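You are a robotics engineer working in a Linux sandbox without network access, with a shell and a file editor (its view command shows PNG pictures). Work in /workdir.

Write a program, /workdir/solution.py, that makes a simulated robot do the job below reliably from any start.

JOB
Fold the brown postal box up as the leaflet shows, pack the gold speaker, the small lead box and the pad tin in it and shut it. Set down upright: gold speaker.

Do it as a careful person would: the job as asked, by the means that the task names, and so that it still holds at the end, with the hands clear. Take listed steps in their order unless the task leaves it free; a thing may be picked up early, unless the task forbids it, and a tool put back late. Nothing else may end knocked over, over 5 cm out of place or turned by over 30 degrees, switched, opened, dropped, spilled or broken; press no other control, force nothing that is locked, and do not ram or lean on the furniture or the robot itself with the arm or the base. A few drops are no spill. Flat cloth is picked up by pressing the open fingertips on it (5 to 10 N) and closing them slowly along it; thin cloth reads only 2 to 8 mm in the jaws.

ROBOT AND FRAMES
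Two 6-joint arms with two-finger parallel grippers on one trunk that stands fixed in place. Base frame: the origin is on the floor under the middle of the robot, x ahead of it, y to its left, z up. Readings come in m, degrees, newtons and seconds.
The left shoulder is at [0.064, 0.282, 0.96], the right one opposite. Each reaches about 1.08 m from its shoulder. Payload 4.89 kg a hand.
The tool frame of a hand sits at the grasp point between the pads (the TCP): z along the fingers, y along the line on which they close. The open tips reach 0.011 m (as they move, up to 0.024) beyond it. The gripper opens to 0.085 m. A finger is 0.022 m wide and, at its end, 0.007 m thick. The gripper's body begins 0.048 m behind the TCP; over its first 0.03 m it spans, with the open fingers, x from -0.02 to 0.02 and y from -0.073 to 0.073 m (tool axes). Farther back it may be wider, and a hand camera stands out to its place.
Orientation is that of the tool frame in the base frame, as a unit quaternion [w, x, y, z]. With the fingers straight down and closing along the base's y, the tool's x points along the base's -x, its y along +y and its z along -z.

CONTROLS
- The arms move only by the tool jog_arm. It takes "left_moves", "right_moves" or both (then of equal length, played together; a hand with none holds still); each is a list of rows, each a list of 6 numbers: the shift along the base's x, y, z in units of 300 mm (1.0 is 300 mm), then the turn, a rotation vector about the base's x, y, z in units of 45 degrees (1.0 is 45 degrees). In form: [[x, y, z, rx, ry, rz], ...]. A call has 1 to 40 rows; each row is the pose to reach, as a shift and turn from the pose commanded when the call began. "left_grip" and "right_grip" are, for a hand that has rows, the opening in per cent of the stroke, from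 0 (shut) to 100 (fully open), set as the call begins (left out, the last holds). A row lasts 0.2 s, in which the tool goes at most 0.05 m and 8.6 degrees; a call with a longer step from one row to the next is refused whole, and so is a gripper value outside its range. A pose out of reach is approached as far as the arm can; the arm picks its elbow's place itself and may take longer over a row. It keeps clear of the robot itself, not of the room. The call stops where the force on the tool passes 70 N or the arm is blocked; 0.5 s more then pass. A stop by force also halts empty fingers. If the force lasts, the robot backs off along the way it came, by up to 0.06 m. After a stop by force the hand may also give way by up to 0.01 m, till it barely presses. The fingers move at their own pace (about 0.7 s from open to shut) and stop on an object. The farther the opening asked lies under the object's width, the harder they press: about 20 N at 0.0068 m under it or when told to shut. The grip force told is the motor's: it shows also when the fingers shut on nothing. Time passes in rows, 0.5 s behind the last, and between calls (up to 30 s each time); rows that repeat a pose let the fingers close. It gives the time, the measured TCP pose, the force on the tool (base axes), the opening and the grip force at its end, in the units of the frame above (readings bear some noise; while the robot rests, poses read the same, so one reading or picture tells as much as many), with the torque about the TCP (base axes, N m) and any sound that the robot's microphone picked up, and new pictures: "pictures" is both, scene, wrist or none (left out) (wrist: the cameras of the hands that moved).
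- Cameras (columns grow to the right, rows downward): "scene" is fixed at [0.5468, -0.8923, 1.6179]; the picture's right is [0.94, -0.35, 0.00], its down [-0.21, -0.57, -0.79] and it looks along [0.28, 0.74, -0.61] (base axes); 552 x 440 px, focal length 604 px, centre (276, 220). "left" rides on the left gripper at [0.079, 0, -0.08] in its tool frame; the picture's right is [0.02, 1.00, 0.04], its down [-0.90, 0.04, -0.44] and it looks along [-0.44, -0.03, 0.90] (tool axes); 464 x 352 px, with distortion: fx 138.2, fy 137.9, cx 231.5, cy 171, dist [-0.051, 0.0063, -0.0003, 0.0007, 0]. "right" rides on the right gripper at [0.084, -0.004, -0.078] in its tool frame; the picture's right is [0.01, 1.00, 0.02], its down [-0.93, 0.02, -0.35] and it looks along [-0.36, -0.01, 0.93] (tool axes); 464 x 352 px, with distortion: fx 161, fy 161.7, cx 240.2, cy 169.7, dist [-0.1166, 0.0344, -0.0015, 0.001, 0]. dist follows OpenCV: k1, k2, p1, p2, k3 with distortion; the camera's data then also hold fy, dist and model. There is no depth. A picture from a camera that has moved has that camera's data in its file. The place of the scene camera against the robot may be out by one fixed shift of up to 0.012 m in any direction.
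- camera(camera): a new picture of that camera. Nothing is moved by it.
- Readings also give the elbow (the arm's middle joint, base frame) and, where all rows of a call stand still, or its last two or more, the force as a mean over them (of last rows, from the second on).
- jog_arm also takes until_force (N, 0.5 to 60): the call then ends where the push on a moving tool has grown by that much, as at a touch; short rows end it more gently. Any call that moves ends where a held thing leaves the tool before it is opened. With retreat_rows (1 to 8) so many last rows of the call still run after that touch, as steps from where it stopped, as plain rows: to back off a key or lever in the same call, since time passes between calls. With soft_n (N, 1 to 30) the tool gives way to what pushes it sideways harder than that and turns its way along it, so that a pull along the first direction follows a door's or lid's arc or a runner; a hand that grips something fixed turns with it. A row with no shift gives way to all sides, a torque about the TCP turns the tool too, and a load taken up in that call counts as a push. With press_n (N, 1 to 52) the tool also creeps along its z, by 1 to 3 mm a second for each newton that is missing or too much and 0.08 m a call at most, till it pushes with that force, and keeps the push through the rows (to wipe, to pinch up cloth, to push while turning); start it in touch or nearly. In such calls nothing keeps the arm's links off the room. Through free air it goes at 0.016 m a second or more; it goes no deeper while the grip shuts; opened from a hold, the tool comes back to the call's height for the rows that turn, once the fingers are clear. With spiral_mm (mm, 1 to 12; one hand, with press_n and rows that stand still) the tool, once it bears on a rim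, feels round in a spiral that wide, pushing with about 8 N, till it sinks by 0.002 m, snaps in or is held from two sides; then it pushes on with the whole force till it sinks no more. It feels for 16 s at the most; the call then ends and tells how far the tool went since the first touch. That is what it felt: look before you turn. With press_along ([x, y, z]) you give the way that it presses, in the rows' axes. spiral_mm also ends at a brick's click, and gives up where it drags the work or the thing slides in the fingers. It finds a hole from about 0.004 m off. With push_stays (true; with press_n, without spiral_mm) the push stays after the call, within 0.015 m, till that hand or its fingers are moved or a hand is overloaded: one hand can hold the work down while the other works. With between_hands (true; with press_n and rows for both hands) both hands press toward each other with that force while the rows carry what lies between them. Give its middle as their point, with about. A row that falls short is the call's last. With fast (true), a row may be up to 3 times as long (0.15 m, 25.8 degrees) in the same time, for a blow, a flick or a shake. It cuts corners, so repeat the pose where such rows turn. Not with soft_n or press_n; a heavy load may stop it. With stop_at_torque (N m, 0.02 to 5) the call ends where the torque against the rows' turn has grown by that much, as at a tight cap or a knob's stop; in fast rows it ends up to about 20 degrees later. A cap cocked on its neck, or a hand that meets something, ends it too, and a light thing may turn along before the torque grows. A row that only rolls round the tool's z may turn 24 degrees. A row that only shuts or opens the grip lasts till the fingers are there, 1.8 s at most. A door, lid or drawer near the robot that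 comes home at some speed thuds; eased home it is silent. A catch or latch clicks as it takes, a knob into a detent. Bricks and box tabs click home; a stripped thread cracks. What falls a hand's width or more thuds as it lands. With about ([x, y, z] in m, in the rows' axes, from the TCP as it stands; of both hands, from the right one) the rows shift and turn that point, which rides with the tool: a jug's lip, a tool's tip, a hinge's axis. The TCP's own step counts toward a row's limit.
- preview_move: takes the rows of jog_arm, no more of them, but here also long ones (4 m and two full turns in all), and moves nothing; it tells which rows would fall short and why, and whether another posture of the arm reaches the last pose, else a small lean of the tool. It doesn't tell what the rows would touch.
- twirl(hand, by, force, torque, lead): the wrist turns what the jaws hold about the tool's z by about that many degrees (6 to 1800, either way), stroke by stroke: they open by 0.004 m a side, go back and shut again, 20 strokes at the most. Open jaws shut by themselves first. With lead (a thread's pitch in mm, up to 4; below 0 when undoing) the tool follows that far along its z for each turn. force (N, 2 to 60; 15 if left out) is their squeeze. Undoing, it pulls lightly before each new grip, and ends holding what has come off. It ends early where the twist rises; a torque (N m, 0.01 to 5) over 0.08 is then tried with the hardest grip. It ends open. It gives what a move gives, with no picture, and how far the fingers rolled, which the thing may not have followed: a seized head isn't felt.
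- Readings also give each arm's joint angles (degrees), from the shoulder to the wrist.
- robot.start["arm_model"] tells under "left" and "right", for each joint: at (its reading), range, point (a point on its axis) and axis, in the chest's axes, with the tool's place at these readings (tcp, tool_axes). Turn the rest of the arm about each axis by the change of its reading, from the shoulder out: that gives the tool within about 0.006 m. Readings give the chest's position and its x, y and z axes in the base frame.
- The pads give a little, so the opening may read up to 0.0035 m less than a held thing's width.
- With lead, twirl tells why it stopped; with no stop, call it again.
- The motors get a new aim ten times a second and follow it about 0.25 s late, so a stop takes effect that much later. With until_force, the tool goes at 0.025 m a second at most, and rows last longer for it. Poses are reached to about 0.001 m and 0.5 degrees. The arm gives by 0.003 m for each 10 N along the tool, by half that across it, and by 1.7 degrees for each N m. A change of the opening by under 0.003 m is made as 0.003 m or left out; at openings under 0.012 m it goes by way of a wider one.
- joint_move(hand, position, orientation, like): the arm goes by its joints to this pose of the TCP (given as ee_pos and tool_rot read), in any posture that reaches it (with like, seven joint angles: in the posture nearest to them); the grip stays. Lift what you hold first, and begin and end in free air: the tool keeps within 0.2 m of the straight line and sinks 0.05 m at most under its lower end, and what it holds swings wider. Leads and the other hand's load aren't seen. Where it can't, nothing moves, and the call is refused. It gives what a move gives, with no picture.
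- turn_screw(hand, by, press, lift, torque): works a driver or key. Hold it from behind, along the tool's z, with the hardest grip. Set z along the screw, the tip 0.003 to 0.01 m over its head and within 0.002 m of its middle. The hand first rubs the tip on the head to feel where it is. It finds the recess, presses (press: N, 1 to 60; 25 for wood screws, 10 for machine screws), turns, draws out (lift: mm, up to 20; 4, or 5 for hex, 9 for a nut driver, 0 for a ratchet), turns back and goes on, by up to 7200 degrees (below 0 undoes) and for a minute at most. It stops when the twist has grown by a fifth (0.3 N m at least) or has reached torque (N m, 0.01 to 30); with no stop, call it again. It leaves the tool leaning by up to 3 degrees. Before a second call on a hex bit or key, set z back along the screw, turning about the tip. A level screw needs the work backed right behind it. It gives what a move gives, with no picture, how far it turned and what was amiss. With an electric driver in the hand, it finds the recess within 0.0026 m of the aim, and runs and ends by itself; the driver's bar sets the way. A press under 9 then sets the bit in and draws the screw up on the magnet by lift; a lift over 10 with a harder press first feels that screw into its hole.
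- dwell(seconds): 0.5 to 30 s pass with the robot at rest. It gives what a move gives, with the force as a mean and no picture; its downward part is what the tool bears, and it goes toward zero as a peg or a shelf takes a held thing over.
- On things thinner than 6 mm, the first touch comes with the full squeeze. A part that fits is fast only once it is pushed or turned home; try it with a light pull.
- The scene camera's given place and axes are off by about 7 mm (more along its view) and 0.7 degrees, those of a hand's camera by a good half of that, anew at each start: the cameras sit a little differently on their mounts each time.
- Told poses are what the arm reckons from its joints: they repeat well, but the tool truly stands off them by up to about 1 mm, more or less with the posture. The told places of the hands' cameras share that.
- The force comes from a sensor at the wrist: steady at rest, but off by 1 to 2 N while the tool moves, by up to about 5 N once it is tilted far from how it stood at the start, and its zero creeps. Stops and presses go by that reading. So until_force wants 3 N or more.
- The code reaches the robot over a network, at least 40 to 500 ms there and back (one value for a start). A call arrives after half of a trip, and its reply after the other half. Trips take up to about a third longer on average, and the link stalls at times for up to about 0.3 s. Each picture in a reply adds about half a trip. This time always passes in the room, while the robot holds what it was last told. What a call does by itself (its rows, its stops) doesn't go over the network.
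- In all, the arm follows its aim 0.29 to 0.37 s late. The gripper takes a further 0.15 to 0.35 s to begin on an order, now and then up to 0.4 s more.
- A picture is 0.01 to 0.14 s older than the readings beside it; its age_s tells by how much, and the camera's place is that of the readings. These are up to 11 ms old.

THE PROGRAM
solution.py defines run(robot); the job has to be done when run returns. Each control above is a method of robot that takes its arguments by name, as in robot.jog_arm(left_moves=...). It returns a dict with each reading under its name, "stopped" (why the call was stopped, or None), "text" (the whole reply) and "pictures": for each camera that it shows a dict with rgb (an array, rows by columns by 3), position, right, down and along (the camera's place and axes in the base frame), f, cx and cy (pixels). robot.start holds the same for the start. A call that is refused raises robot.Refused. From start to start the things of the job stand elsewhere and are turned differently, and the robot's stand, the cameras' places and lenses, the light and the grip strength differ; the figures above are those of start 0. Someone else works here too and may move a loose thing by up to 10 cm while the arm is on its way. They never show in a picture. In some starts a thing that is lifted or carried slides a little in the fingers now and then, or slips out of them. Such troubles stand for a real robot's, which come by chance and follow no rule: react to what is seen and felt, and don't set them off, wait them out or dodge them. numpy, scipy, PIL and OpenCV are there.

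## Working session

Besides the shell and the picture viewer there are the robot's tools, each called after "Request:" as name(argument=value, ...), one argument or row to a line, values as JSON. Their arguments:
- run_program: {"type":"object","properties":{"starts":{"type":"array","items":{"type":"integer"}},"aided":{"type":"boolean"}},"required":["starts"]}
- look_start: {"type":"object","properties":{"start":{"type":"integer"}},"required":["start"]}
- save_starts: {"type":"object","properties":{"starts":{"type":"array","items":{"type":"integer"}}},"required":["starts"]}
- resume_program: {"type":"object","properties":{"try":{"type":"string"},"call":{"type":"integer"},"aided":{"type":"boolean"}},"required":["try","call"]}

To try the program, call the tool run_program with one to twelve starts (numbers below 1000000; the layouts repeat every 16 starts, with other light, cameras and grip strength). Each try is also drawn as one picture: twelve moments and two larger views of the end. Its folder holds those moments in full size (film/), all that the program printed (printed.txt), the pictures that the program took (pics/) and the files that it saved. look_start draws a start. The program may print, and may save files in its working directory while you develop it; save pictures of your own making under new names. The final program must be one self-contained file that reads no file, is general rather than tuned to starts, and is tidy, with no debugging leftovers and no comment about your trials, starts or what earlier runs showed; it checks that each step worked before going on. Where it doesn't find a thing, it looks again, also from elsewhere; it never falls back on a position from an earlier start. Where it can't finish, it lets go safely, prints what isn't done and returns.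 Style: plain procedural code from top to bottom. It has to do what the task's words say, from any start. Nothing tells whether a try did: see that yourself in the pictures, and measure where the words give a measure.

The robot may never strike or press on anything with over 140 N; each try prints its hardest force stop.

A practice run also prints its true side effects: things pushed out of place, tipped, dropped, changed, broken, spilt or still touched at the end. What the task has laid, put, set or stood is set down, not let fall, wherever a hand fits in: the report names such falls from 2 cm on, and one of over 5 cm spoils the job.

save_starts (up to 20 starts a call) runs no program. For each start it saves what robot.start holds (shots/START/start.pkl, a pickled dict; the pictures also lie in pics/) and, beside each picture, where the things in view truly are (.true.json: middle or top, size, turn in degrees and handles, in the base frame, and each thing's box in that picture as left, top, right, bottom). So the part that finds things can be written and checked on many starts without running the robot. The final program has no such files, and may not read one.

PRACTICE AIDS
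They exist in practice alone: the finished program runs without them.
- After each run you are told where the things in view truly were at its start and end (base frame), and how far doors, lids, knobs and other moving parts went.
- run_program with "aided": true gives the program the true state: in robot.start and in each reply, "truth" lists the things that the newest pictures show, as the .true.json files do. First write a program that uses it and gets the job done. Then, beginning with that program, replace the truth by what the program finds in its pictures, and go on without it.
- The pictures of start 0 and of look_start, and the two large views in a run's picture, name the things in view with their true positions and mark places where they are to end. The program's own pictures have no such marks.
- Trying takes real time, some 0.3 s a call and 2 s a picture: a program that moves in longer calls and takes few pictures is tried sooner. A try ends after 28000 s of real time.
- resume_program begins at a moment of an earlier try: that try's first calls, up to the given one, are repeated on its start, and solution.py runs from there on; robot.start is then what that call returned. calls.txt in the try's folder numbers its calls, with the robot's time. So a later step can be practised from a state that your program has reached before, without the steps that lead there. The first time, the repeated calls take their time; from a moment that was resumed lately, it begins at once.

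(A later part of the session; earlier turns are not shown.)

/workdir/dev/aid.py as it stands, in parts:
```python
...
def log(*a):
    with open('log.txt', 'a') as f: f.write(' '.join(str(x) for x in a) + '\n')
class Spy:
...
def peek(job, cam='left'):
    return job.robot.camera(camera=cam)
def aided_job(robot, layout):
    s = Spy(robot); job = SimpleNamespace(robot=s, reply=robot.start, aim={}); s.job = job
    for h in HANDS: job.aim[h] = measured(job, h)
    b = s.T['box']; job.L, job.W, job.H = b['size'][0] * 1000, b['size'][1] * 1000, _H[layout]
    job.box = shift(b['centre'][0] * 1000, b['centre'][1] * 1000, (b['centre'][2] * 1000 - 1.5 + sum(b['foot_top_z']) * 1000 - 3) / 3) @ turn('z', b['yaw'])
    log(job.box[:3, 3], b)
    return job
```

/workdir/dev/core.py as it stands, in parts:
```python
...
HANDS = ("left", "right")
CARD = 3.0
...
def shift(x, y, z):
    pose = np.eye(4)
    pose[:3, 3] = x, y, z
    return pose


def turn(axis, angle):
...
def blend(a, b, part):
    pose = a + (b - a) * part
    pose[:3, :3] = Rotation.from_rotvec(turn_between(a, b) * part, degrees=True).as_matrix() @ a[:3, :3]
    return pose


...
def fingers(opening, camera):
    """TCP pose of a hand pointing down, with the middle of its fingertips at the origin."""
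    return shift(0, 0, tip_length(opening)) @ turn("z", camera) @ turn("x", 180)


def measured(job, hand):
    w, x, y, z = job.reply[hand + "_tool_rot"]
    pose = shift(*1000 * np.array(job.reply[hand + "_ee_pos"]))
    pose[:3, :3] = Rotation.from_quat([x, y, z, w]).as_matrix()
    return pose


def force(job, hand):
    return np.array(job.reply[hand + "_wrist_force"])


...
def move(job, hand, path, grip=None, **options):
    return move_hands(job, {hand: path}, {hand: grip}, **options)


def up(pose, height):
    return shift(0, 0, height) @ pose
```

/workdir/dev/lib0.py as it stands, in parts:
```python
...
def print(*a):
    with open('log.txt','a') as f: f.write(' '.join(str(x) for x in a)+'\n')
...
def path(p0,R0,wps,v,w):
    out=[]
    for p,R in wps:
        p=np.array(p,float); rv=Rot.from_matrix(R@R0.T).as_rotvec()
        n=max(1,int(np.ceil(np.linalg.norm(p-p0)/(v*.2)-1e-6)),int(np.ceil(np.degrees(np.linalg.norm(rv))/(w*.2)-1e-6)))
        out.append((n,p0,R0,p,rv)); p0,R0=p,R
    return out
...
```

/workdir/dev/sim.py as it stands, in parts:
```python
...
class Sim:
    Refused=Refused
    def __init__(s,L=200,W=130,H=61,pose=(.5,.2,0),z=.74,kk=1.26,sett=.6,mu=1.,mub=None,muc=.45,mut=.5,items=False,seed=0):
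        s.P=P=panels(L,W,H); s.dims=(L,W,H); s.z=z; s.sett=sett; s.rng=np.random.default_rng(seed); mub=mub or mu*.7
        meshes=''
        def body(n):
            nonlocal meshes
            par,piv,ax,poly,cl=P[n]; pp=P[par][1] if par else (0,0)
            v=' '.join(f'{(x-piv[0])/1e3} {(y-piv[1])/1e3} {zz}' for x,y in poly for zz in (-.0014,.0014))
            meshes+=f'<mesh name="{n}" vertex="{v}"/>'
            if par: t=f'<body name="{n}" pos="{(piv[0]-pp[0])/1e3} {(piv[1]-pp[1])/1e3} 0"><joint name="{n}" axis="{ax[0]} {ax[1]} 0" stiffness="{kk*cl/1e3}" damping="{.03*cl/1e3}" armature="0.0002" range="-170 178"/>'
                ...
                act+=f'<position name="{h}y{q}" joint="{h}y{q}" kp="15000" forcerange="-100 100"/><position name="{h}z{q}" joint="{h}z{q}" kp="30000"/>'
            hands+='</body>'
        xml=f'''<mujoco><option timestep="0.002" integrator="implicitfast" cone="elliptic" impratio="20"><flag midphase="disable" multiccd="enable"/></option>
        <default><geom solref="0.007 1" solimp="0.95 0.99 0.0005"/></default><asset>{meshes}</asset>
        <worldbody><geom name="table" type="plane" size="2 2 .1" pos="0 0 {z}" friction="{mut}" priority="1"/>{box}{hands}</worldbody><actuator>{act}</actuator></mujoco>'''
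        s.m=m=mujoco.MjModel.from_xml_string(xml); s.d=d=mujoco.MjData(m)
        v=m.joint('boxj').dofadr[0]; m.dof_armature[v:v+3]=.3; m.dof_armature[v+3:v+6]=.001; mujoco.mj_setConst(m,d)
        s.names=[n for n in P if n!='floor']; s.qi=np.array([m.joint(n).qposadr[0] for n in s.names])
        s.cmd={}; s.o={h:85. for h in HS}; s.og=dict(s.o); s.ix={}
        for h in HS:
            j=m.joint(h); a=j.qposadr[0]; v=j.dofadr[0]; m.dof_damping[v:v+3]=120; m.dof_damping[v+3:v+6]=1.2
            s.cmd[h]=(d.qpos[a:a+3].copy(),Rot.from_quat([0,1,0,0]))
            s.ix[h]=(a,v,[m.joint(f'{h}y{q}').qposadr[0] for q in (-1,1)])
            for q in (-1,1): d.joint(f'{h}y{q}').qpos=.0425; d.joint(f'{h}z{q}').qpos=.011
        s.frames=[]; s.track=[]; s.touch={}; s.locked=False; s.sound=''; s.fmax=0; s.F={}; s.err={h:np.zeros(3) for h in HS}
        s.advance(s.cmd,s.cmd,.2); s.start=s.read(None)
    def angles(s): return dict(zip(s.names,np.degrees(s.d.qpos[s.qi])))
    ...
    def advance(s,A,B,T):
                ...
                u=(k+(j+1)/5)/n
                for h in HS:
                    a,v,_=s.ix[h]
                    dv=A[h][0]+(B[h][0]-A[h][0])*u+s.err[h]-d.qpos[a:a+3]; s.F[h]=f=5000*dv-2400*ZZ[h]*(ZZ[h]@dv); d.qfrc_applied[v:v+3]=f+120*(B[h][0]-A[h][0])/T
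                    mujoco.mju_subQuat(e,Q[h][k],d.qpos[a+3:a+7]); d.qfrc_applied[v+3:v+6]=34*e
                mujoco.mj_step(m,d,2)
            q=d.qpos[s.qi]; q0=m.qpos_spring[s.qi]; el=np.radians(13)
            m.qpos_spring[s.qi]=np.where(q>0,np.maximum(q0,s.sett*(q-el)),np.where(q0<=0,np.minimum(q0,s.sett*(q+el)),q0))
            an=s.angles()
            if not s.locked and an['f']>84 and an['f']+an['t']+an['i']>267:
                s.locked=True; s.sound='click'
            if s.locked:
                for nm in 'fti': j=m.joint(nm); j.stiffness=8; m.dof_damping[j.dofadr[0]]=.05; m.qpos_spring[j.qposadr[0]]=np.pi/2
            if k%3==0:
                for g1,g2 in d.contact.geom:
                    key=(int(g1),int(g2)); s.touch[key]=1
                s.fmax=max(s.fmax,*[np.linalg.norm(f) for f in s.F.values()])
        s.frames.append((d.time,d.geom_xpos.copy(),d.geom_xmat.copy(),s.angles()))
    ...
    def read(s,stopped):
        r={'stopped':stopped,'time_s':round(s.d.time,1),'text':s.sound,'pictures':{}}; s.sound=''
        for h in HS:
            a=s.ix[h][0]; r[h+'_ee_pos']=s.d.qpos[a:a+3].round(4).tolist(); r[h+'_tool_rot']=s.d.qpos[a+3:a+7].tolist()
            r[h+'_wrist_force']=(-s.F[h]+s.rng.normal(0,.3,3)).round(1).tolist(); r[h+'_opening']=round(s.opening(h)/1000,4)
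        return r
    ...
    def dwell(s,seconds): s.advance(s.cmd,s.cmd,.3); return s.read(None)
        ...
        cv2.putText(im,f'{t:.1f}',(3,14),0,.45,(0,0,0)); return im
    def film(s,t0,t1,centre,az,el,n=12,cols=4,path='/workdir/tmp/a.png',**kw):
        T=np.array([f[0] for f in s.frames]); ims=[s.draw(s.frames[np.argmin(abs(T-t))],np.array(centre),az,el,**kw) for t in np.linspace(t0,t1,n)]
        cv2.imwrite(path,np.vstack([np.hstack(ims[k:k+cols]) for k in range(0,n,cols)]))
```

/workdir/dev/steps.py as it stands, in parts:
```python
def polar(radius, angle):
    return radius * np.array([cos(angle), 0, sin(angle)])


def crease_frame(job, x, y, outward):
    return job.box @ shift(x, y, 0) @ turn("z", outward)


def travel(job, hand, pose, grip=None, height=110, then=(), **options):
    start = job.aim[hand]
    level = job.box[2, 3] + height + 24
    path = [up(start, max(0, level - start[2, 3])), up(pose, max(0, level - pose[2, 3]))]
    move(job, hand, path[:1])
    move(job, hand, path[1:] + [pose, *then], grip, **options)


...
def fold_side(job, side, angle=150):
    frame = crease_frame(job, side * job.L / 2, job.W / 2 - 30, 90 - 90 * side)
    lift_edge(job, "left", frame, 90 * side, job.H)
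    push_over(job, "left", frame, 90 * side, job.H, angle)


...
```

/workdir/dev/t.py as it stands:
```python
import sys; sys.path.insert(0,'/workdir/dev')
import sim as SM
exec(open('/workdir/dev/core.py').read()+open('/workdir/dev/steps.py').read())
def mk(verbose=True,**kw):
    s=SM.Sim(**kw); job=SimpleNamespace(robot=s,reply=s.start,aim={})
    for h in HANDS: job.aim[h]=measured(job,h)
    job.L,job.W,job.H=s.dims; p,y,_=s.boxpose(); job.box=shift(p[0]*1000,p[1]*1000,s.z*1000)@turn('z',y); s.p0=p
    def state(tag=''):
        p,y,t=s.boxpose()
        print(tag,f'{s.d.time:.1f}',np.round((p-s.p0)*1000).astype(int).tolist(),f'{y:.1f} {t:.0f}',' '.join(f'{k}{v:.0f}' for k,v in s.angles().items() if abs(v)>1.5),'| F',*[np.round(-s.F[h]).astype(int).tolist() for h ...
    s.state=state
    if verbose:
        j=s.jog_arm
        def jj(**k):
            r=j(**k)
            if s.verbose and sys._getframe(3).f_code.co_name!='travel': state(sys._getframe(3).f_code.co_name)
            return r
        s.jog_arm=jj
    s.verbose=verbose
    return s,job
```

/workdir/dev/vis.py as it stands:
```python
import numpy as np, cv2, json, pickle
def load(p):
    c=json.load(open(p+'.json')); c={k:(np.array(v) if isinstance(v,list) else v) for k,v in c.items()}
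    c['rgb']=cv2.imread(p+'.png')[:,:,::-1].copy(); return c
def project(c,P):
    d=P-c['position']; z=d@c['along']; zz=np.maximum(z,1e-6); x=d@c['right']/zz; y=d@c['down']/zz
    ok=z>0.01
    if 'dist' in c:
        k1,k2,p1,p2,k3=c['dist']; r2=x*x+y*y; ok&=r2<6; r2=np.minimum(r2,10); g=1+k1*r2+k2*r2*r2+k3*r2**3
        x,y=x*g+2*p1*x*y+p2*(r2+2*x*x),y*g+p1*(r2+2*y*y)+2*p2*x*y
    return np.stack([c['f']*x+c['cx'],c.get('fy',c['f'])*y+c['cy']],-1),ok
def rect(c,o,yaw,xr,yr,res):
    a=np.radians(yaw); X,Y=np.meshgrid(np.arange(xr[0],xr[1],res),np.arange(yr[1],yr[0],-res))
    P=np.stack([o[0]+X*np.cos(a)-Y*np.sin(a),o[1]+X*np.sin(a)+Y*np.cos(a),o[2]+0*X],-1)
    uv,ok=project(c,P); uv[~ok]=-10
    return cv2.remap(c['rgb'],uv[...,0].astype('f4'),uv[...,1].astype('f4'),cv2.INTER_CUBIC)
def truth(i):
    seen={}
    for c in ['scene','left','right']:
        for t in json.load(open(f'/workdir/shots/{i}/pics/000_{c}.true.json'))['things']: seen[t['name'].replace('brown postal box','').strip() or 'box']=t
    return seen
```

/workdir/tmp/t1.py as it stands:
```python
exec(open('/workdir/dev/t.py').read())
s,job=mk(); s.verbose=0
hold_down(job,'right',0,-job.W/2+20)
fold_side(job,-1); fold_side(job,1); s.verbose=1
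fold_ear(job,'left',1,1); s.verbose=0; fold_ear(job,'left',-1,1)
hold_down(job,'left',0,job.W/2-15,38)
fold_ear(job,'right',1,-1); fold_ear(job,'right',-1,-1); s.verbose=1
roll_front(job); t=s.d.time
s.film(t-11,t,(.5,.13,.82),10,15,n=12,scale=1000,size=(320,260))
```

View /workdir/runs/009_start13/film.png

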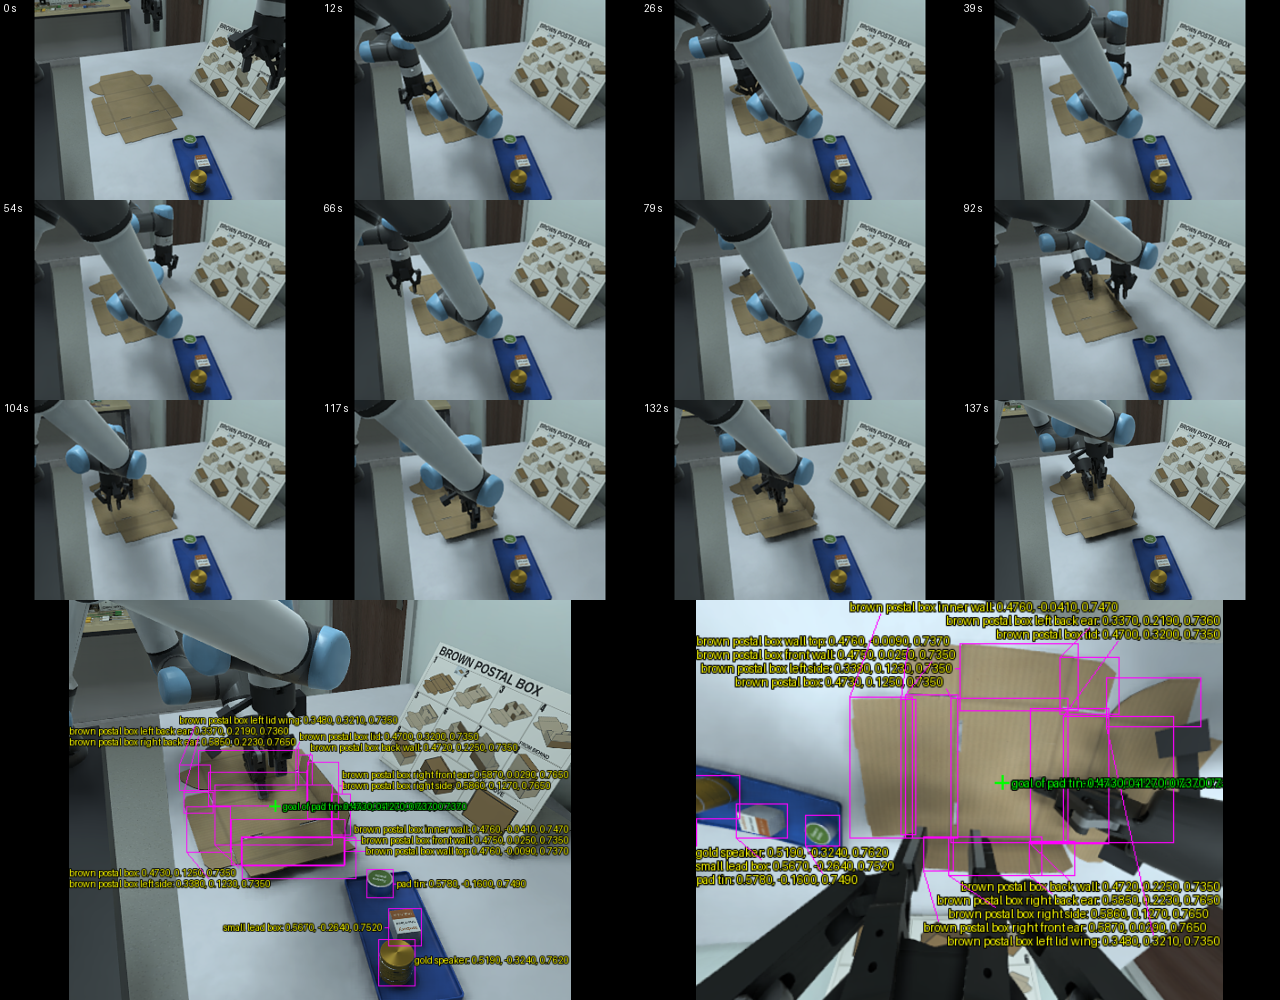

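```bash
cd /workdir && ls runs runs/009_start13/pics | tr '\n' ' '; cat > dev/m.py <<'E'
import sys,cv2,numpy as np,glob
# usage: m.py run cols scale name...
run=sorted(glob.glob('/workdir/runs/*'))[-1] if sys.argv[1]=='-' else glob.glob(f'/workdir/runs/{int(sys.argv[1]):03d}_*')[0]
cols=int(sys.argv[2]); sc=float(sys.argv[3]); ims=[]
for n in sys.argv[4:]:
    n,*crop=n.split(':')
    fs=sorted(glob.glob(f'{run}/film/{int(n[1:]):02d}_*.png') if n[0]=='f' else glob.glob(f'{run}/pics/{int(n):03d}_*.png') if n.isdigit() else glob.glob(f'{run}/{n}'))
    for f in fs:
        im=cv2.imread(f)
        if crop: x0,y0,x1,y1=map(int,crop[0].split(',')); im=im[y0:y1,x0:x1]
        im=cv2.resize(im,(int(464*sc),int(352*sc)),interpolation=cv2.INTER_CUBIC if sc*464>im.shape[1] else cv2.INTER_AREA); cv2.putText(im,f.split('/')[-1][:-4],(3,14),0,.45,(0,0,255)); ims.append(im)
while len(ims)%cols: ims.append(ims[0]*0)
cv2.imwrite('/workdir/tmp/a.png',np.vstack([np.hstack(ims[k:k+cols]) for k in range(0,len(ims),cols)]))
E
python3 dev/m.py 9 3 1 21 27 47
```

```text
runs: 002_start6 003_start6 004_start6 005_start6 006_start6 007_start6 009_start13  runs/009_start13/pics: 000_left.json 000_left.png 000_right.json 000_right.png 000_scene.json 000_scene.png 016_left.json 016_left.png 028_left.json 028_left.png 036_left.json 036_left.png 044_left.json 044_left.png 063_right.json 063_right.png 080_right.json 080_right.png 081_scene.json 081_scene.png 084_right.json 084_right.png Traceback (most recent call last):
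  File "/workdir/dev/m.py", line 13, in <module>
    cv2.imwrite('/workdir/tmp/a.png',np.vstack([np.hstack(ims[k:k+cols]) for k in range(0,len(ims),cols)]))
                                     ~~~~~~~~~^^^^^^^^^^^^^^^^^^^^^^^^^^^^^^^^^^^^^^^^^^^^^^^^^^^^^^^^^^^^
    return _nx.concatenate(arrs, 0, dtype=dtype, casting=casting)
           ~~~~~~~~~~~~~~~^^^^^^^^^^^^^^^^^^^^^^^^^^^^^^^^^^^^^^^
ValueError: need at least one array to concatenate
```

View /workdir/tmp/a.png

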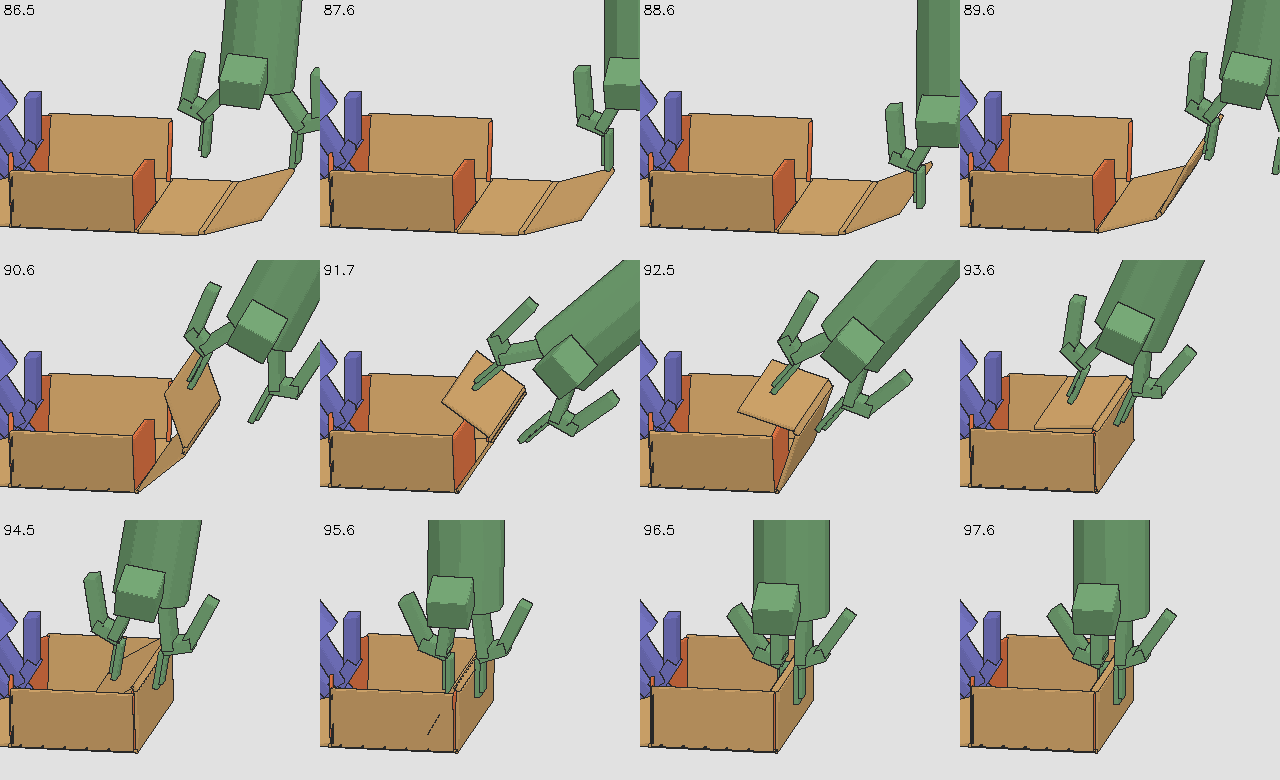

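```bash
cd /workdir && head -12 runs/009_start13/calls.txt | cut -c1-150; python3 dev/m.py 9 2 1.5 28 36 && echo ok
```

```text
1 1.6 s jog_arm
2 5.4 s jog_arm
3 7.3 s jog_arm
4 8.3 s jog_arm
5 11.9 s jog_arm
6 13.9 s jog_arm
7 17.4 s jog_arm
8 18.9 s jog_arm
9 20.9 s jog_arm
10 26.3 s jog_arm
11 28.4 s jog_arm
12 28.7 s camera
ok
```

View /workdir/tmp/a.png

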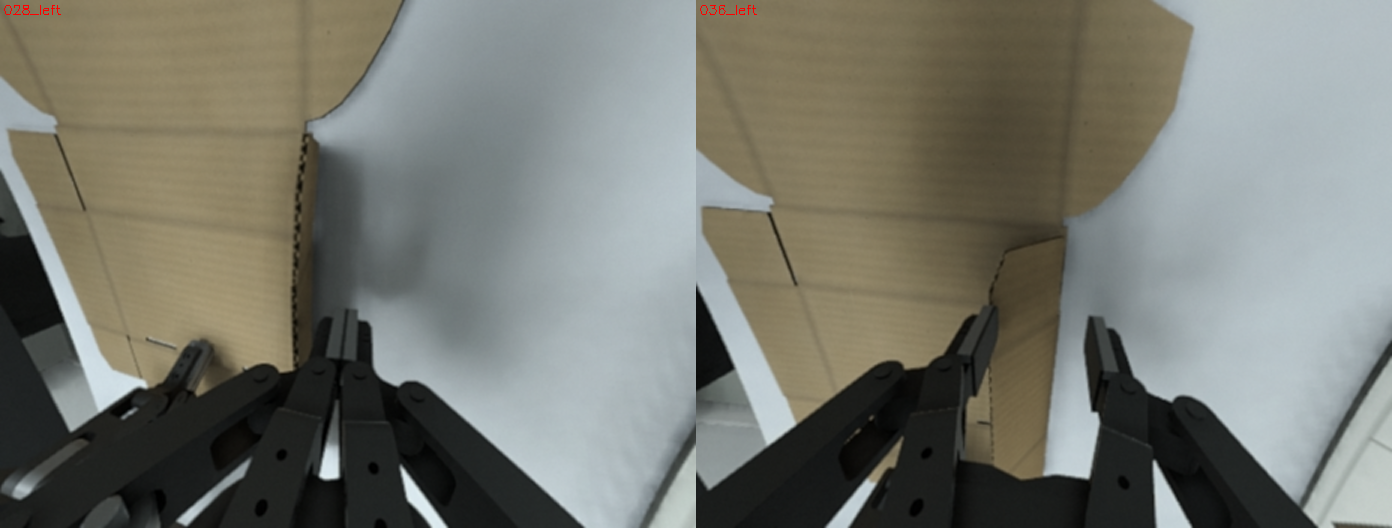

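```bash
cd /workdir && python3 - <<'E'
import sys; sys.path.insert(0,'dev')
from vis import *
c=load('runs/009_start13/pics/044_left')
im=rect(c,(0.471,0.125,0.7368),0.8,(-.18,-.06),(.04,.15),.0002)
for x in (-.1045,-.1655): u=int((x+.18)/.0002); im[:25,u]=(255,0,0); im[-25:,u]=(255,0,0)
c=load('runs/009_start13/pics/063_right')
im2=rect(c,(0.473,0.125,0.7368),0.8,(-.18,-.06),(-.15,-.04),.0002)
n=min(len(im),len(im2))
cv2.imwrite('tmp/a.png',np.hstack([im[:n],im2[:n]])[:,:,::-1])
E
```

```text
(no output)
```

View /workdir/tmp/a.png

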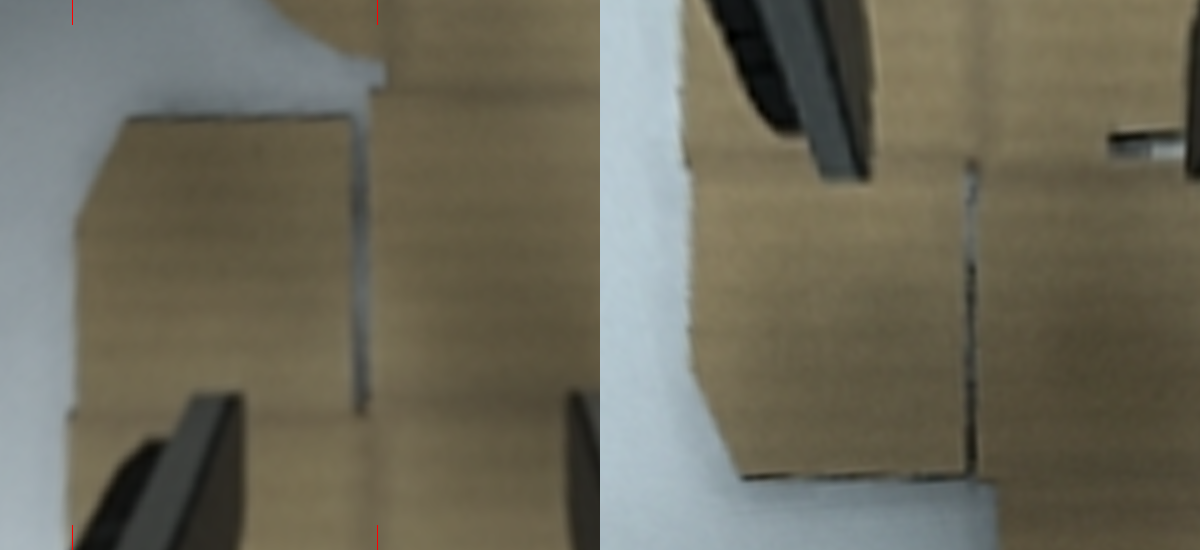

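```bash
cd /workdir && cat >> dev/aid.py <<'E'
def resumed_job(robot, L, W, H, x, y, z, yaw, aims=None):
    s = Spy(robot); job = SimpleNamespace(robot=s, reply=robot.start, aim={}, L=L, W=W, H=H)
    if 'left_ee_pos' not in job.reply: job.reply = robot.dwell(seconds=.5); s.n += 1
    s.job = job
    for h in HANDS:
        job.aim[h] = measured(job, h); job.aim[h][2, 3] -= force(job, h)[2] / 2.7 * (force(job, h)[2] > 8)
    job.box = shift(x, y, z) @ turn('z', yaw)
    return job
E
cat > dev/e3.py <<'E'
def run(robot):
    job=resumed_job(robot,209,139,61,471.3,125,734,1.0); L,W,H=209,139,61
    def P(x,y,z): return job.box@shift(L/2+x+6,W/2-3.5+y,z)@turn('y',20)@fingers(0,90)
    travel(job,'left',P(25,56,20),0)
    for x in (25,12,6,0,-6,-14,-25,25):
        move(job,'left',[P(x,56 if x>-20 else 50,20)],speed=30,rest=3); log(x,job.reply['left_wrist_force']); peek(job)
E
cat dev/core.py dev/steps.py dev/aid.py dev/e3.py > solution.py; python3 -c "import solution"
```

```text
(no output)
```

Request:
resume_program(
  try="009_start13",
  call=20,
  aided=true,
)

```text
start 13: the program ran to its end; ended at 73 s after 18 calls; force stops 0; side effects: post box is still touched; picture: runs/010_start13/film.png
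truly, at the start (base frame, m): brown postal box middle [0.471, 0.124, 0.735], turned 1.0 degrees; gold speaker middle [0.519, -0.324, 0.762], turned 175.0 degrees; brown postal box inside top [0.471, 0.126, 0.737], turned 1.0 degrees; small lead box middle [0.567, -0.264, 0.752], turned 167.0 degrees; pad tin middle [0.578, -0.16, 0.749], turned 141.0 degrees; spray bottle middle [0.705, -0.524, 0.869], turned -171.0 degrees; order tray middle [0.559, -0.258, 0.739], turned 168.0 degrees; brown postal box right side middle [0.607, 0.126, 0.735], turned to -0.0 degrees (shut 90.0, open 0.0); brown postal box right front ear middle [0.608, 0.028, 0.735], turned to -0.0 degrees (shut 90.0, open 0.0); brown postal box front wall middle [0.473, 0.024, 0.735], turned to -0.0 degrees (shut 90.0, open 0.0); brown postal box right back ear middle [0.605, 0.222, 0.735], turned to 0.0 degrees (shut 90.0, open 0.0); brown postal box back wall middle [0.47, 0.225, 0.735], turned to -0.0 degrees (shut 90.0, open 0.0); brown postal box wall top middle [0.473, -0.01, 0.735], turned to 0.0 degrees (shut 90.0, open 0.0); brown postal box inner wall middle [0.474, -0.043, 0.735], turned to 0.0 degrees (shut 90.0, open 0.0); brown postal box left side middle [0.336, 0.122, 0.735], turned to -0.0 degrees (shut 90.0, open 0.0); brown postal box right lid wing middle [0.591, 0.325, 0.735], turned to 0.0 degrees (shut 90.0, open 0.0)
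truly, at the end (base frame, m): brown postal box middle [0.471, 0.125, 0.735], turned 1.0 degrees; gold speaker middle [0.519, -0.324, 0.762], turned 175.0 degrees; brown postal box inside top [0.471, 0.127, 0.737], turned 1.0 degrees; small lead box middle [0.567, -0.264, 0.752], turned 167.0 degrees; pad tin middle [0.578, -0.16, 0.749], turned 141.0 degrees; brown postal box front wall middle [0.473, 0.024, 0.735], turned to 0.0 degrees (shut 90.0, open 0.0); brown postal box right back ear middle [0.575, 0.221, 0.767], turned to 15.4 degrees (shut 90.0, open 0.0); brown postal box wall top middle [0.474, -0.009, 0.735], turned to -0.0 degrees (shut 90.0, open 0.0); brown postal box right lid wing middle [0.59, 0.326, 0.735], turned to 0.0 degrees (shut 90.0, open 0.0); brown postal box inner wall middle [0.475, -0.043, 0.735], turned to -0.0 degrees (shut 90.0, open 0.0); brown postal box right front ear middle [0.587, 0.029, 0.764], turned to -3.0 degrees (shut 90.0, open 0.0); brown postal box right side middle [0.584, 0.127, 0.765], turned to 75.1 degrees (shut 90.0, open 0.0); brown postal box left front ear middle [0.338, 0.024, 0.735], turned to 0.0 degrees (shut 90.0, open 0.0); brown postal box left side middle [0.336, 0.122, 0.735], turned to 0.0 degrees (shut 90.0, open 0.0); brown postal box back wall middle [0.469, 0.225, 0.735], turned to 0.0 degrees (shut 90.0, open 0.0); brown postal box lid middle [0.468, 0.32, 0.735], turned to -0.0 degrees (shut 90.0, open 0.0)
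truly, parts that move: brown postal box right side turns from 90 (shut) to 0 (open) degrees: -0 at the start, -0 to 142.6 on the way, 75.1 at the end; brown postal box right front ear turns from 90 (shut) to 0 (open) degrees: -0 at the start, -16.5 to -0 on the way, -3 at the end; brown postal box front wall turns from 90 (shut) to 0 (open) degrees: -0 at the start, -0 to -0 on the way, 0 at the end; brown postal box right back ear turns from 90 (shut) to 0 (open) degrees: 0 at the start, -16.5 to 35 on the way, 15.4 at the end; brown postal box back wall turns from 90 (shut) to 0 (open) degrees: -0 at the start, -0 to -0 on the way, 0 at the end; brown postal box wall top turns from 90 (shut) to 0 (open) degrees: 0 at the start, 0 to 0 on the way, -0 at the end; brown postal box inner wall turns from 90 (shut) to 0 (open) degrees: 0 at the start, 0 to 0 on the way, -0 at the end; brown postal box left side turns from 90 (shut) to 0 (open) degrees: -0 at the start, -0 to 0.5 on the way, 0 at the end
```

```bash
cd /workdir && grep -v " run " $(ls -d runs/*|tail -1)/log.txt
```

```text
1 travel 52.5 L r [-4,-3,15]
2 travel 54.6 L o0.0 r [-5,-2,16]
25 [0.0, -0.5, -0.4]
4 peek None box [0.471, 0.125, 0.735] 1.0 0 rbe-3 rfe-3 rs75
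12 [1.3, -0.6, -0.8]
6 peek None box [0.471, 0.125, 0.735] 1.0 0 rfe-3 rs75
6 [1.2, -0.4, -0.6]
8 peek None box [0.471, 0.125, 0.735] 1.0 0 rbe7 rfe-3 rs75
0 [1.6, -0.3, -1.1]
10 peek None box [0.471, 0.125, 0.735] 1.0 0 rbe11 rfe-3 rs81
-6 [1.1, -0.5, -0.7]
12 peek None box [0.471, 0.125, 0.735] 1.0 0 rbe15 rfe-3 rs85
-14 [1.4, 0.2, -0.1]
14 peek None box [0.471, 0.125, 0.735] 1.0 0 rbe21 rfe-3 rs89
-25 [0.9, 0.2, -0.8]
16 peek None box [0.471, 0.125, 0.735] 1.0 0 rbe35 rfe-3 rs88
25 [-0.1, -0.5, -0.2]
18 peek None box [0.471, 0.125, 0.735] 1.0 0 rbe15 rfe-3 rs75
```

```bash
cd /workdir && cut -c1-150 runs/007_start6/log.txt | grep -v "e\[-\?0.[0-3], -\?0.[0-3], -\?0.[0-3]\]" | head -24
```

```text
1  t 3.4 l e[-0.0, 0.5, 0.1] F[0.4, -0.2, 0.4] o0.0852 r e[-0.4, -0.0, -0.7] F[-0.4, -0.5, 0.8] o0.0 
2  t 5.6 l e[0.1, -0.1, 0.7] F[-0.4, 0.1, 0.1] o0.0852 r e[-0.1, 0.1, 8.6] F[-2.5, -1.5, 19.4] o0.0 
3  t 9.9 l e[0.4, 1.7, 1.7] F[1.1, 5.3, 3.3] o0.0857 
4  box [0.479, 0.227, 0.742] -107.0 0 {'ls': 59.0}
5  t 12.5 l e[-0.1, -0.5, 0.4] F[0.2, 0.2, 0.2] o0.0852 
6  box [0.479, 0.227, 0.742] -107.0 0 {'ls': 27.5}
7  t 14.6 l e[-0.2, -0.2, 0.8] F[1.1, 0.2, 0.7] o0.0852 
8 a90 t 18.5 l e[-0.3, 0.4, -0.1] F[0.2, 3.0, -0.6] o0.0852 
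9  box [0.479, 0.227, 0.742] -107.0 0 {'ls': 88.4}
10  t 22.9 l e[-0.5, -0.0, 0.4] F[0.8, 0.2, 0.9] o0.0852 
11  box [0.479, 0.227, 0.742] -107.0 0 {'ls': 45.8}
12 a90 t 27.1 l e[0.1, 0.4, -0.2] F[0.0, 2.2, 0.0] o0.0852 
13  box [0.48, 0.227, 0.742] -107.0 0 {'ls': 88.4}
14  t 31.5 l e[-0.5, -0.1, 0.4] F[0.1, 0.6, 1.4] o0.0852 
15  box [0.48, 0.227, 0.742] -107.0 0 {'ls': 48.6}
16 a90 t 35.8 l e[0.2, 0.6, 0.2] F[1.0, 3.5, -0.9] o0.0852 
18  box [0.48, 0.227, 0.742] -107.0 0 {'ls': 88.1}
19  t 60.8 l e[-0.5, -0.1, 0.7] F[0.5, 0.2, 1.2] o0.0852 
20  box [0.48, 0.227, 0.742] -107.0 0 {'ls': 50.6}
21 a120 t 65.2 l e[0.0, 0.0, 0.8] F[-0.5, 3.2, 1.0] o0.0852 
22  box [0.48, 0.227, 0.742] -107.0 0 {'ls': 117.6}
23  t 69.5 l e[-0.0, -0.1, 0.5] F[-0.4, 0.1, 2.1] o0.0852 
24  box [0.48, 0.227, 0.742] -107.0 0 {'ls': 62.3}
25 a150 t 73.8 l e[0.5, 1.9, 3.3] F[-1.9, 6.3, 9.0] o0.0857 
```

```bash
cd /workdir && python3 dev/m.py 9 3 1 36:160,190,300,296 44:160,190,300,296 28:80,190,180,266 && echo ok
```

```text
ok
```

View /workdir/tmp/a.png

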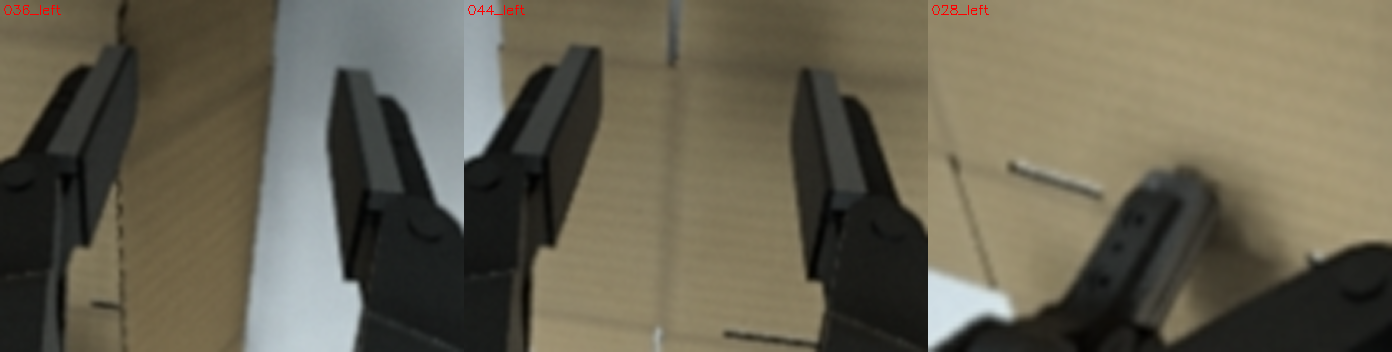

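```bash
cd /workdir && python3 - <<'E'
import re
def sub(path,name,new):
    s=open(path).read(); m=re.search(r'^def '+name+r'\(.*?(?=^def |\Z)',s,re.S|re.M)
    s=s[:m.start()]+new.strip('\n')+'\n\n\n'+s[m.end():] if m else s.rstrip('\n')+'\n\n\n'+new.strip('\n')+'\n'
    open(path,'w').write(s)
open('dev/ed.py','w').write('''import re,sys
# usage: ed.py file < new function definitions (replace same-named, else append)
path=sys.argv[1]; s=open(path).read()
for new in re.findall(r'^def .*?(?=^def |\\Z)',sys.stdin.read(),re.S|re.M):
    name=new[4:new.index('(')]; m=re.search(r'^def '+name+r'\\(.*?(?=^def |\\Z)',s,re.S|re.M)
    body='' if new.strip().endswith('DELETE') else new.strip('\\n')+'\\n\\n\\n'
    s=s[:m.start()]+body+s[m.end():] if m else s.rstrip('\\n')+'\\n\\n\\n'+body
open(path,'w').write(s.rstrip('\\n')+'\\n')
''')
s=open('dev/sim.py').read()
s=s.replace("items=False,seed=0):","items=False,seed=0,hard=.15):\n        s.hard=hard")
s=s.replace("            an=s.angles()\n            if not s.locked","            s.qm=np.maximum(s.qm,np.abs(np.degrees(q))); ee=np.maximum(13,s.qm-s.sett*(s.qm-13)); m.jnt_stiffness[s.ji]=s.k0*(ee/44)**(s.hard-1)\n            an=s.angles()\n            if not s.locked")
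s=s.replace("        s.cmd={}; s.o=","        s.ji=np.array([m.joint(n).id for n in s.names]); s.k0=m.jnt_stiffness[s.ji].copy(); s.qm=np.zeros(len(s.ji))\n        s.cmd={}; s.o=")
open('dev/sim.py','w').write(s)
E
python3 dev/ed.py dev/steps.py <<'E'
def press(job, hand, direction, push, first, limit):
    start, free = job.aim[hand], force(job, hand)
    depth = first
    while depth <= limit:
        move(job, hand, [shift(*depth * direction) @ start], speed=40, rest=2)
        missing = push - (free - force(job, hand)) @ direction
        if missing < 0.2 * push:
            return True
        depth += missing / 2.2
    return False
def hold_down(job, hand, x, y, lean=32):
    side = 1 if hand == "right" else -1
    pose = job.box @ shift(x, y, CARD) @ turn("x", side * lean) @ shift(0, side * 5, 0) @ fingers(0, 180)
    travel(job, hand, up(pose, 6), 0, rest=2)
    press(job, hand, np.array([0, 0, -1]), 25, 15, 30)
def lift_edge(job, hand, frame, camera, width, angle=55):
    def pose(point):
        return frame @ shift(*point) @ turn("y", 5) @ shift(-42.5, 0, 0) @ fingers(85, camera)
    travel(job, hand, pose([width + 8, 0, 6]), 85)
    move(job, hand, [pose([width + 7, 0, 0])], speed=30, rest=2)
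    press(job, hand, -frame[:3, 0], 7, 10, 22)
    radius = width + (job.aim[hand] - pose([width, 0, 0]))[:3, 3] @ frame[:3, 0]
    move(job, hand, [pose(polar(radius, a)) for a in np.linspace(4, angle, 11)], speed=50, rest=2)
    move(job, hand, [pose(polar(width + 14, angle)), pose([width + 12, 0, 50])], speed=100)
def fold_ear(job, hand, side, end):
    hinge = job.box @ shift(side * (job.L / 2 + 2), end * (job.W / 2 - 3.5), job.H - 24)

    def pose(angle, gap, outward=0):
        return hinge @ shift(side * outward, 0, 0) @ turn("z", end * (90 + side * angle)) @ shift(job.H - 17, 0, 0) @ fingers(gap, 0 if side > 0 else 180)
    travel(job, hand, pose(0, 50, 12), 50)
    move(job, hand, [pose(0, 6)], 6, speed=20, rest=2)
    move(job, hand, [pose(a, 6) for a in np.linspace(0, 156, 20)], rest=3)
    peek(job, hand)
    move(job, hand, [pose(a, 6) for a in np.linspace(156, 82, 10)])
    move(job, hand, [pose(82, 6)], 20, rest=2)
E
cat > dev/e2.py <<'E'
def run(robot):
    job=aided_job(robot,13)
    hold_down(job,'right',0,-job.W/2+20)
    fold_side(job,-1); fold_side(job,1); peek(job)
    fold_ear(job,'left',1,1); peek(job); log(job.reply['left_joint angles']); fold_ear(job,'left',-1,1); peek(job); log(job.reply['left_joint angles'])
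    hold_down(job,'left',0,job.W/2-15,38)
    fold_ear(job,'right',1,-1); fold_ear(job,'right',-1,-1); peek(job,'right')
    H=job.H
    lift_edge(job, "right", crease_frame(job, 0, -job.W / 2 - H - 3.3, -90), -90, H + 1)
    peek(job,'right')
E
cat >> dev/t.py <<'E'
def peek(job,cam=None): job.robot.state('peek')
def log(*a): print(*a)
E
python3 tmp/t1.py | cut -c1-170 | tail -14; python3 -c "
import pickle; s=pickle.load(open('shots/13/start.pkl','rb')); print([ (j['at'],j['range']) for j in s['arm_model']['left']['joints']] if 'joints' in s['arm_model']['left'] else s['arm_model']['left']); print(s['text'][-700:])"
```

```text
peek 61.1 [0, -1, 0] 0.1 0 ns84 nbe152 rs76 rbe84 | F [1, -1, -1] [0, 0, 22] 
peek 78.8 [0, 0, 0] 0.1 0 ns76 nbe83 rs84 rfe153 rbe84 | F [0, -2, 23] [-1, 1, -1] 
peek 92.2 [0, 0, 0] 0.1 0 ns84 nfe152 nbe83 rs77 rfe84 rbe84 | F [0, -1, 23] [1, 1, -1] 
lift_edge 98.7 [0, 0, 0] 0.1 0 ns77 nfe84 nbe83 rs77 rfe84 rbe84 | F [0, -1, 23] [0, 0, 1] 
press 99.8 [0, 0, 0] 0.1 0 ns77 nfe84 nbe83 rs77 rfe84 rbe84 | F [0, 0, 23] [0, -11, 0] 
lift_edge 102.7 [0, 0, 0] 0.1 0 t15 i41 ns77 nfe84 nbe83 rs77 rfe84 rbe84 | F [0, 1, 23] [0, -8, 6] 
lift_edge 103.6 [0, 0, 0] 0.1 0 t2 i17 ns77 nfe84 nbe83 rs77 rfe84 rbe84 | F [0, 1, 23] [0, 0, 0] 
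roll_front 104.7 [0, 0, 0] 0.1 0 t2 i17 ns77 nfe84 nbe83 rs77 rfe84 rbe84 | F [0, 1, 23] [0, 0, 0] 
roll_front 108.8 [0, 0, 0] 0.1 0 f58 t47 i38 ns77 nfe84 nbe83 rs77 rfe84 rbe84 | F [0, 1, 23] [0, -2, 4] 
roll_front 110.1 [0, 0, 0] 0.1 0 f77 t53 i38 ns77 nfe96 nbe83 rs77 rfe96 rbe84 | F [0, 1, 23] [0, -1, 6] f~nfe i~nfe i~rfe
roll_front 111.2 [0, 0, 0] 0.1 0 f92 t52 i43 ns83 nfe98 nbe83 rs83 rfe98 rbe84 | F [0, 1, 23] [0, -13, 9] f~nfe f~rfe i~nfe i~rfe t~nfe t~rfe
roll_front 112.1 [0, 1, 0] 0.1 0 f91 t42 i88 ns84 nfe93 nbe83 rs84 rfe93 rbe84 | F [0, 2, 23] [0, -1, 13] f~nfe f~rfe i~nfe i~rfe t~nfe t~rfe
roll_front 113.0 [0, 1, 0] 0.1 0 f89 t45 i109 ns84 nfe89 nbe83 rs84 rfe89 rbe84 | F [0, 2, 23] [0, 0, 21] f~nfe f~rfe i~nfe i~rfe t~nfe t~rfe
roll_front 114.7 [0, 1, 0] 0.1 0 f90 t90 i90 ns89 nfe90 nbe83 rs89 rfe90 rbe84 | F [0, 2, 23] [0, 3, 17] f~nfe f~rfe i~nfe i~rfe t~nfe t~rfe
{'at': [18.4, 9.8, 0.01, 89.55, 99.39, 89.98, 18.43], 'range': [[-170.0, 170.0], [-95.0, 112.0], [0.0, 0.0], [2.0, 164.0], [-66.0, 273.0], [-170.0, 170.0], [-175.0, 175.0]], 'point': [[0.06, 0.42, 0.0], [0.0164, 0.2891, 0.0], [0.0164, 0.2891, 0.0], [0.1264, 0.3905, 0.4188], [0.4934, 0.2684, 0.3552], [0.4534, 0.1479, 0.3552], [0.5483, 0.1163, 0.2552]], 'axis': [[0.0, 0.0, -1.0], [0.3156, 0.9489, 0.0], [0.0, 0.0, 0.0], [0.3156, 0.9489, 0.0], [-0.3156, -0.9489, 0.0], [0.9489, -0.3156, 0.0007], [-0.0006, 0.0006, 1.0]], 'slides': [False, False, False, False, False, False, False], 'tcp': [0.5484, 0.1162, 0.1132], 'tool_axes': [[-1.0, -0.0006, -0.0006], [-0.0006, 1.0, -0.0006], [0.0006, -0.0006, -1.0]]}
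ime_s: 0.0
left_ee_pos: [0.5484, 0.1164, 1.0732]
left_tool_rot: [0.0, 0.0, 1.0, 0.0]
left_wrist_force: [0.1, -0.1, -0.2]
left_ft_torque: [0.02, 0.02, 0.01]
left_opening: 0.0853
left_grip_force: 0.0
left_joint angles: [18.4, 9.8, 0.0, 89.5, 99.4, 90.0, 18.4]
left_elbow: [0.1261, 0.3909, 1.379]
right_ee_pos: [0.6654, -0.3041, 1.0585]
right_tool_rot: [0.0, 0.0, 1.0, 0.0]
right_wrist_force: [-0.2, -0.4, 0.0]
right_ft_torque: [0.06, -0.03, 0.0]
right_opening: 0.0853
right_grip_force: 0.0
right_joint angles: [-1.7, 15.8, 0.0, 84.3, 100.1, 90.0, -1.7]
right_elbow: [0.176, -0.4159, 1.3689]
chest position: [0.0002, 0.0001, 0.9599]
chest axes: [[1.0, 0.0001, 0.0], [-0.0001, 1.0, 0.0], [0.0, 0.0, 1.0]]
```

```bash
cd /workdir && python3 dev/ed.py dev/steps.py <<'E'
def heading(pose):
    return np.degrees(np.arctan2(pose[1, 0], pose[0, 0]))
def travel(job, hand, pose, grip=None, height=110, then=(), **options):
    level = job.box[2, 3] + height + 24
    start, goal = (up(p, max(0, level - p[2, 3])) for p in (job.aim[hand], pose))
    if job.aim[hand][2, 3] < level:
        move(job, hand, [start])
    limit = -15 if hand == "left" else 35
    roll = (heading(goal) - limit) % 360 - (heading(start) - limit) % 360
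    middle = blend(turn("z", roll / 2) @ start, turn("z", -roll / 2) @ goal, 0.5)
    middle[:3, 3] = (start + goal)[:3, 3] / 2
    move(job, hand, [middle, goal, pose, *then], grip, **options)
E
cat dev/core.py dev/steps.py dev/aid.py dev/e2.py > solution.py; python3 -c "import solution"
```

```text
(no output)
```

Request:
run_program(
  starts=[13],
  aided=true,
)

```text
start 13: the program ran to its end; ended at 154 s after 70 calls; force stops 0; side effects: post box is still touched; picture: runs/011_start13/film.png
truly, at the start (base frame, m): brown postal box middle [0.471, 0.124, 0.735], turned 1.0 degrees; gold speaker middle [0.519, -0.324, 0.762], turned 175.0 degrees; brown postal box inside top [0.471, 0.126, 0.737], turned 1.0 degrees; small lead box middle [0.567, -0.264, 0.752], turned 167.0 degrees; pad tin middle [0.578, -0.16, 0.749], turned 141.0 degrees; spray bottle middle [0.705, -0.524, 0.869], turned -171.0 degrees; order tray middle [0.559, -0.258, 0.739], turned 168.0 degrees; brown postal box right side middle [0.607, 0.126, 0.735], turned to -0.0 degrees (shut 90.0, open 0.0); brown postal box right front ear middle [0.608, 0.028, 0.735], turned to -0.0 degrees (shut 90.0, open 0.0); brown postal box front wall middle [0.473, 0.024, 0.735], turned to -0.0 degrees (shut 90.0, open 0.0); brown postal box right back ear middle [0.605, 0.222, 0.735], turned to 0.0 degrees (shut 90.0, open 0.0); brown postal box back wall middle [0.47, 0.225, 0.735], turned to -0.0 degrees (shut 90.0, open 0.0); brown postal box wall top middle [0.473, -0.01, 0.735], turned to 0.0 degrees (shut 90.0, open 0.0); brown postal box inner wall middle [0.474, -0.043, 0.735], turned to 0.0 degrees (shut 90.0, open 0.0); brown postal box left side middle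 [0.336, 0.122, 0.735], turned to -0.0 degrees (shut 90.0, open 0.0); brown postal box right lid wing middle [0.591, 0.325, 0.735], turned to 0.0 degrees (shut 90.0, open 0.0)
truly, at the end (base frame, m): brown postal box middle [0.473, 0.142, 0.735], turned 1.0 degrees; gold speaker middle [0.519, -0.324, 0.762], turned 175.0 degrees; brown postal box inside top [0.473, 0.144, 0.737], turned 1.0 degrees; small lead box middle [0.567, -0.264, 0.752], turned 167.0 degrees; pad tin middle [0.578, -0.16, 0.749], turned 141.0 degrees; brown postal box back wall middle [0.472, 0.242, 0.735], turned to 0.0 degrees (shut 90.0, open 0.0); brown postal box inner wall middle [0.474, -0.026, 0.736], turned to 0.5 degrees (shut 90.0, open 0.0); brown postal box wall top middle [0.474, 0.008, 0.735], turned to 0.3 degrees (shut 90.0, open 0.0); brown postal box left back ear middle [0.388, 0.211, 0.772], turned to 83.7 degrees (shut 90.0, open 0.0); brown postal box right back ear middle [0.556, 0.212, 0.772], turned to 83.3 degrees (shut 90.0, open 0.0); brown postal box front wall middle [0.473, 0.042, 0.735], turned to 0.0 degrees (shut 90.0, open 0.0); brown postal box left side middle [0.36, 0.141, 0.765], turned to 74.9 degrees (shut 90.0, open 0.0); brown postal box right side middle [0.585, 0.143, 0.765], turned to 75.7 degrees (shut 90.0, open 0.0); brown postal box left front ear middle [0.391, 0.071, 0.773], turned to 82.3 degrees (shut 90.0, open 0.0); brown postal box right front ear middle [0.555, 0.072, 0.772], turned to 81.4 degrees (shut 90.0, open 0.0); brown postal box lid middle [0.471, 0.337, 0.735], turned to -0.0 degrees (shut 90.0, open 0.0)
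truly, parts that move: brown postal box right side turns from 90 (shut) to 0 (open) degrees: -0 at the start, -0 to 142.9 on the way, 75.7 at the end; brown postal box right front ear turns from 90 (shut) to 0 (open) degrees: -0 at the start, -17.3 to 149.4 on the way, 81.4 at the end; brown postal box front wall turns from 90 (shut) to 0 (open) degrees: -0 at the start, -0 to 0.4 on the way, 0 at the end; brown postal box right back ear turns from 90 (shut) to 0 (open) degrees: 0 at the start, -17.2 to 155.2 on the way, 83.3 at the end; brown postal box back wall turns from 90 (shut) to 0 (open) degrees: -0 at the start, -0.4 to 0.4 on the way, 0 at the end; brown postal box wall top turns from 90 (shut) to 0 (open) degrees: 0 at the start, 0 to 0.3 on the way, 0.3 at the end; brown postal box inner wall turns from 90 (shut) to 0 (open) degrees: 0 at the start, 0 to 0.5 on the way, 0.5 at the end; brown postal box left side turns from 90 (shut) to 0 (open) degrees: -0 at the start, -0 to 141.6 on the way, 74.9 at the end
```

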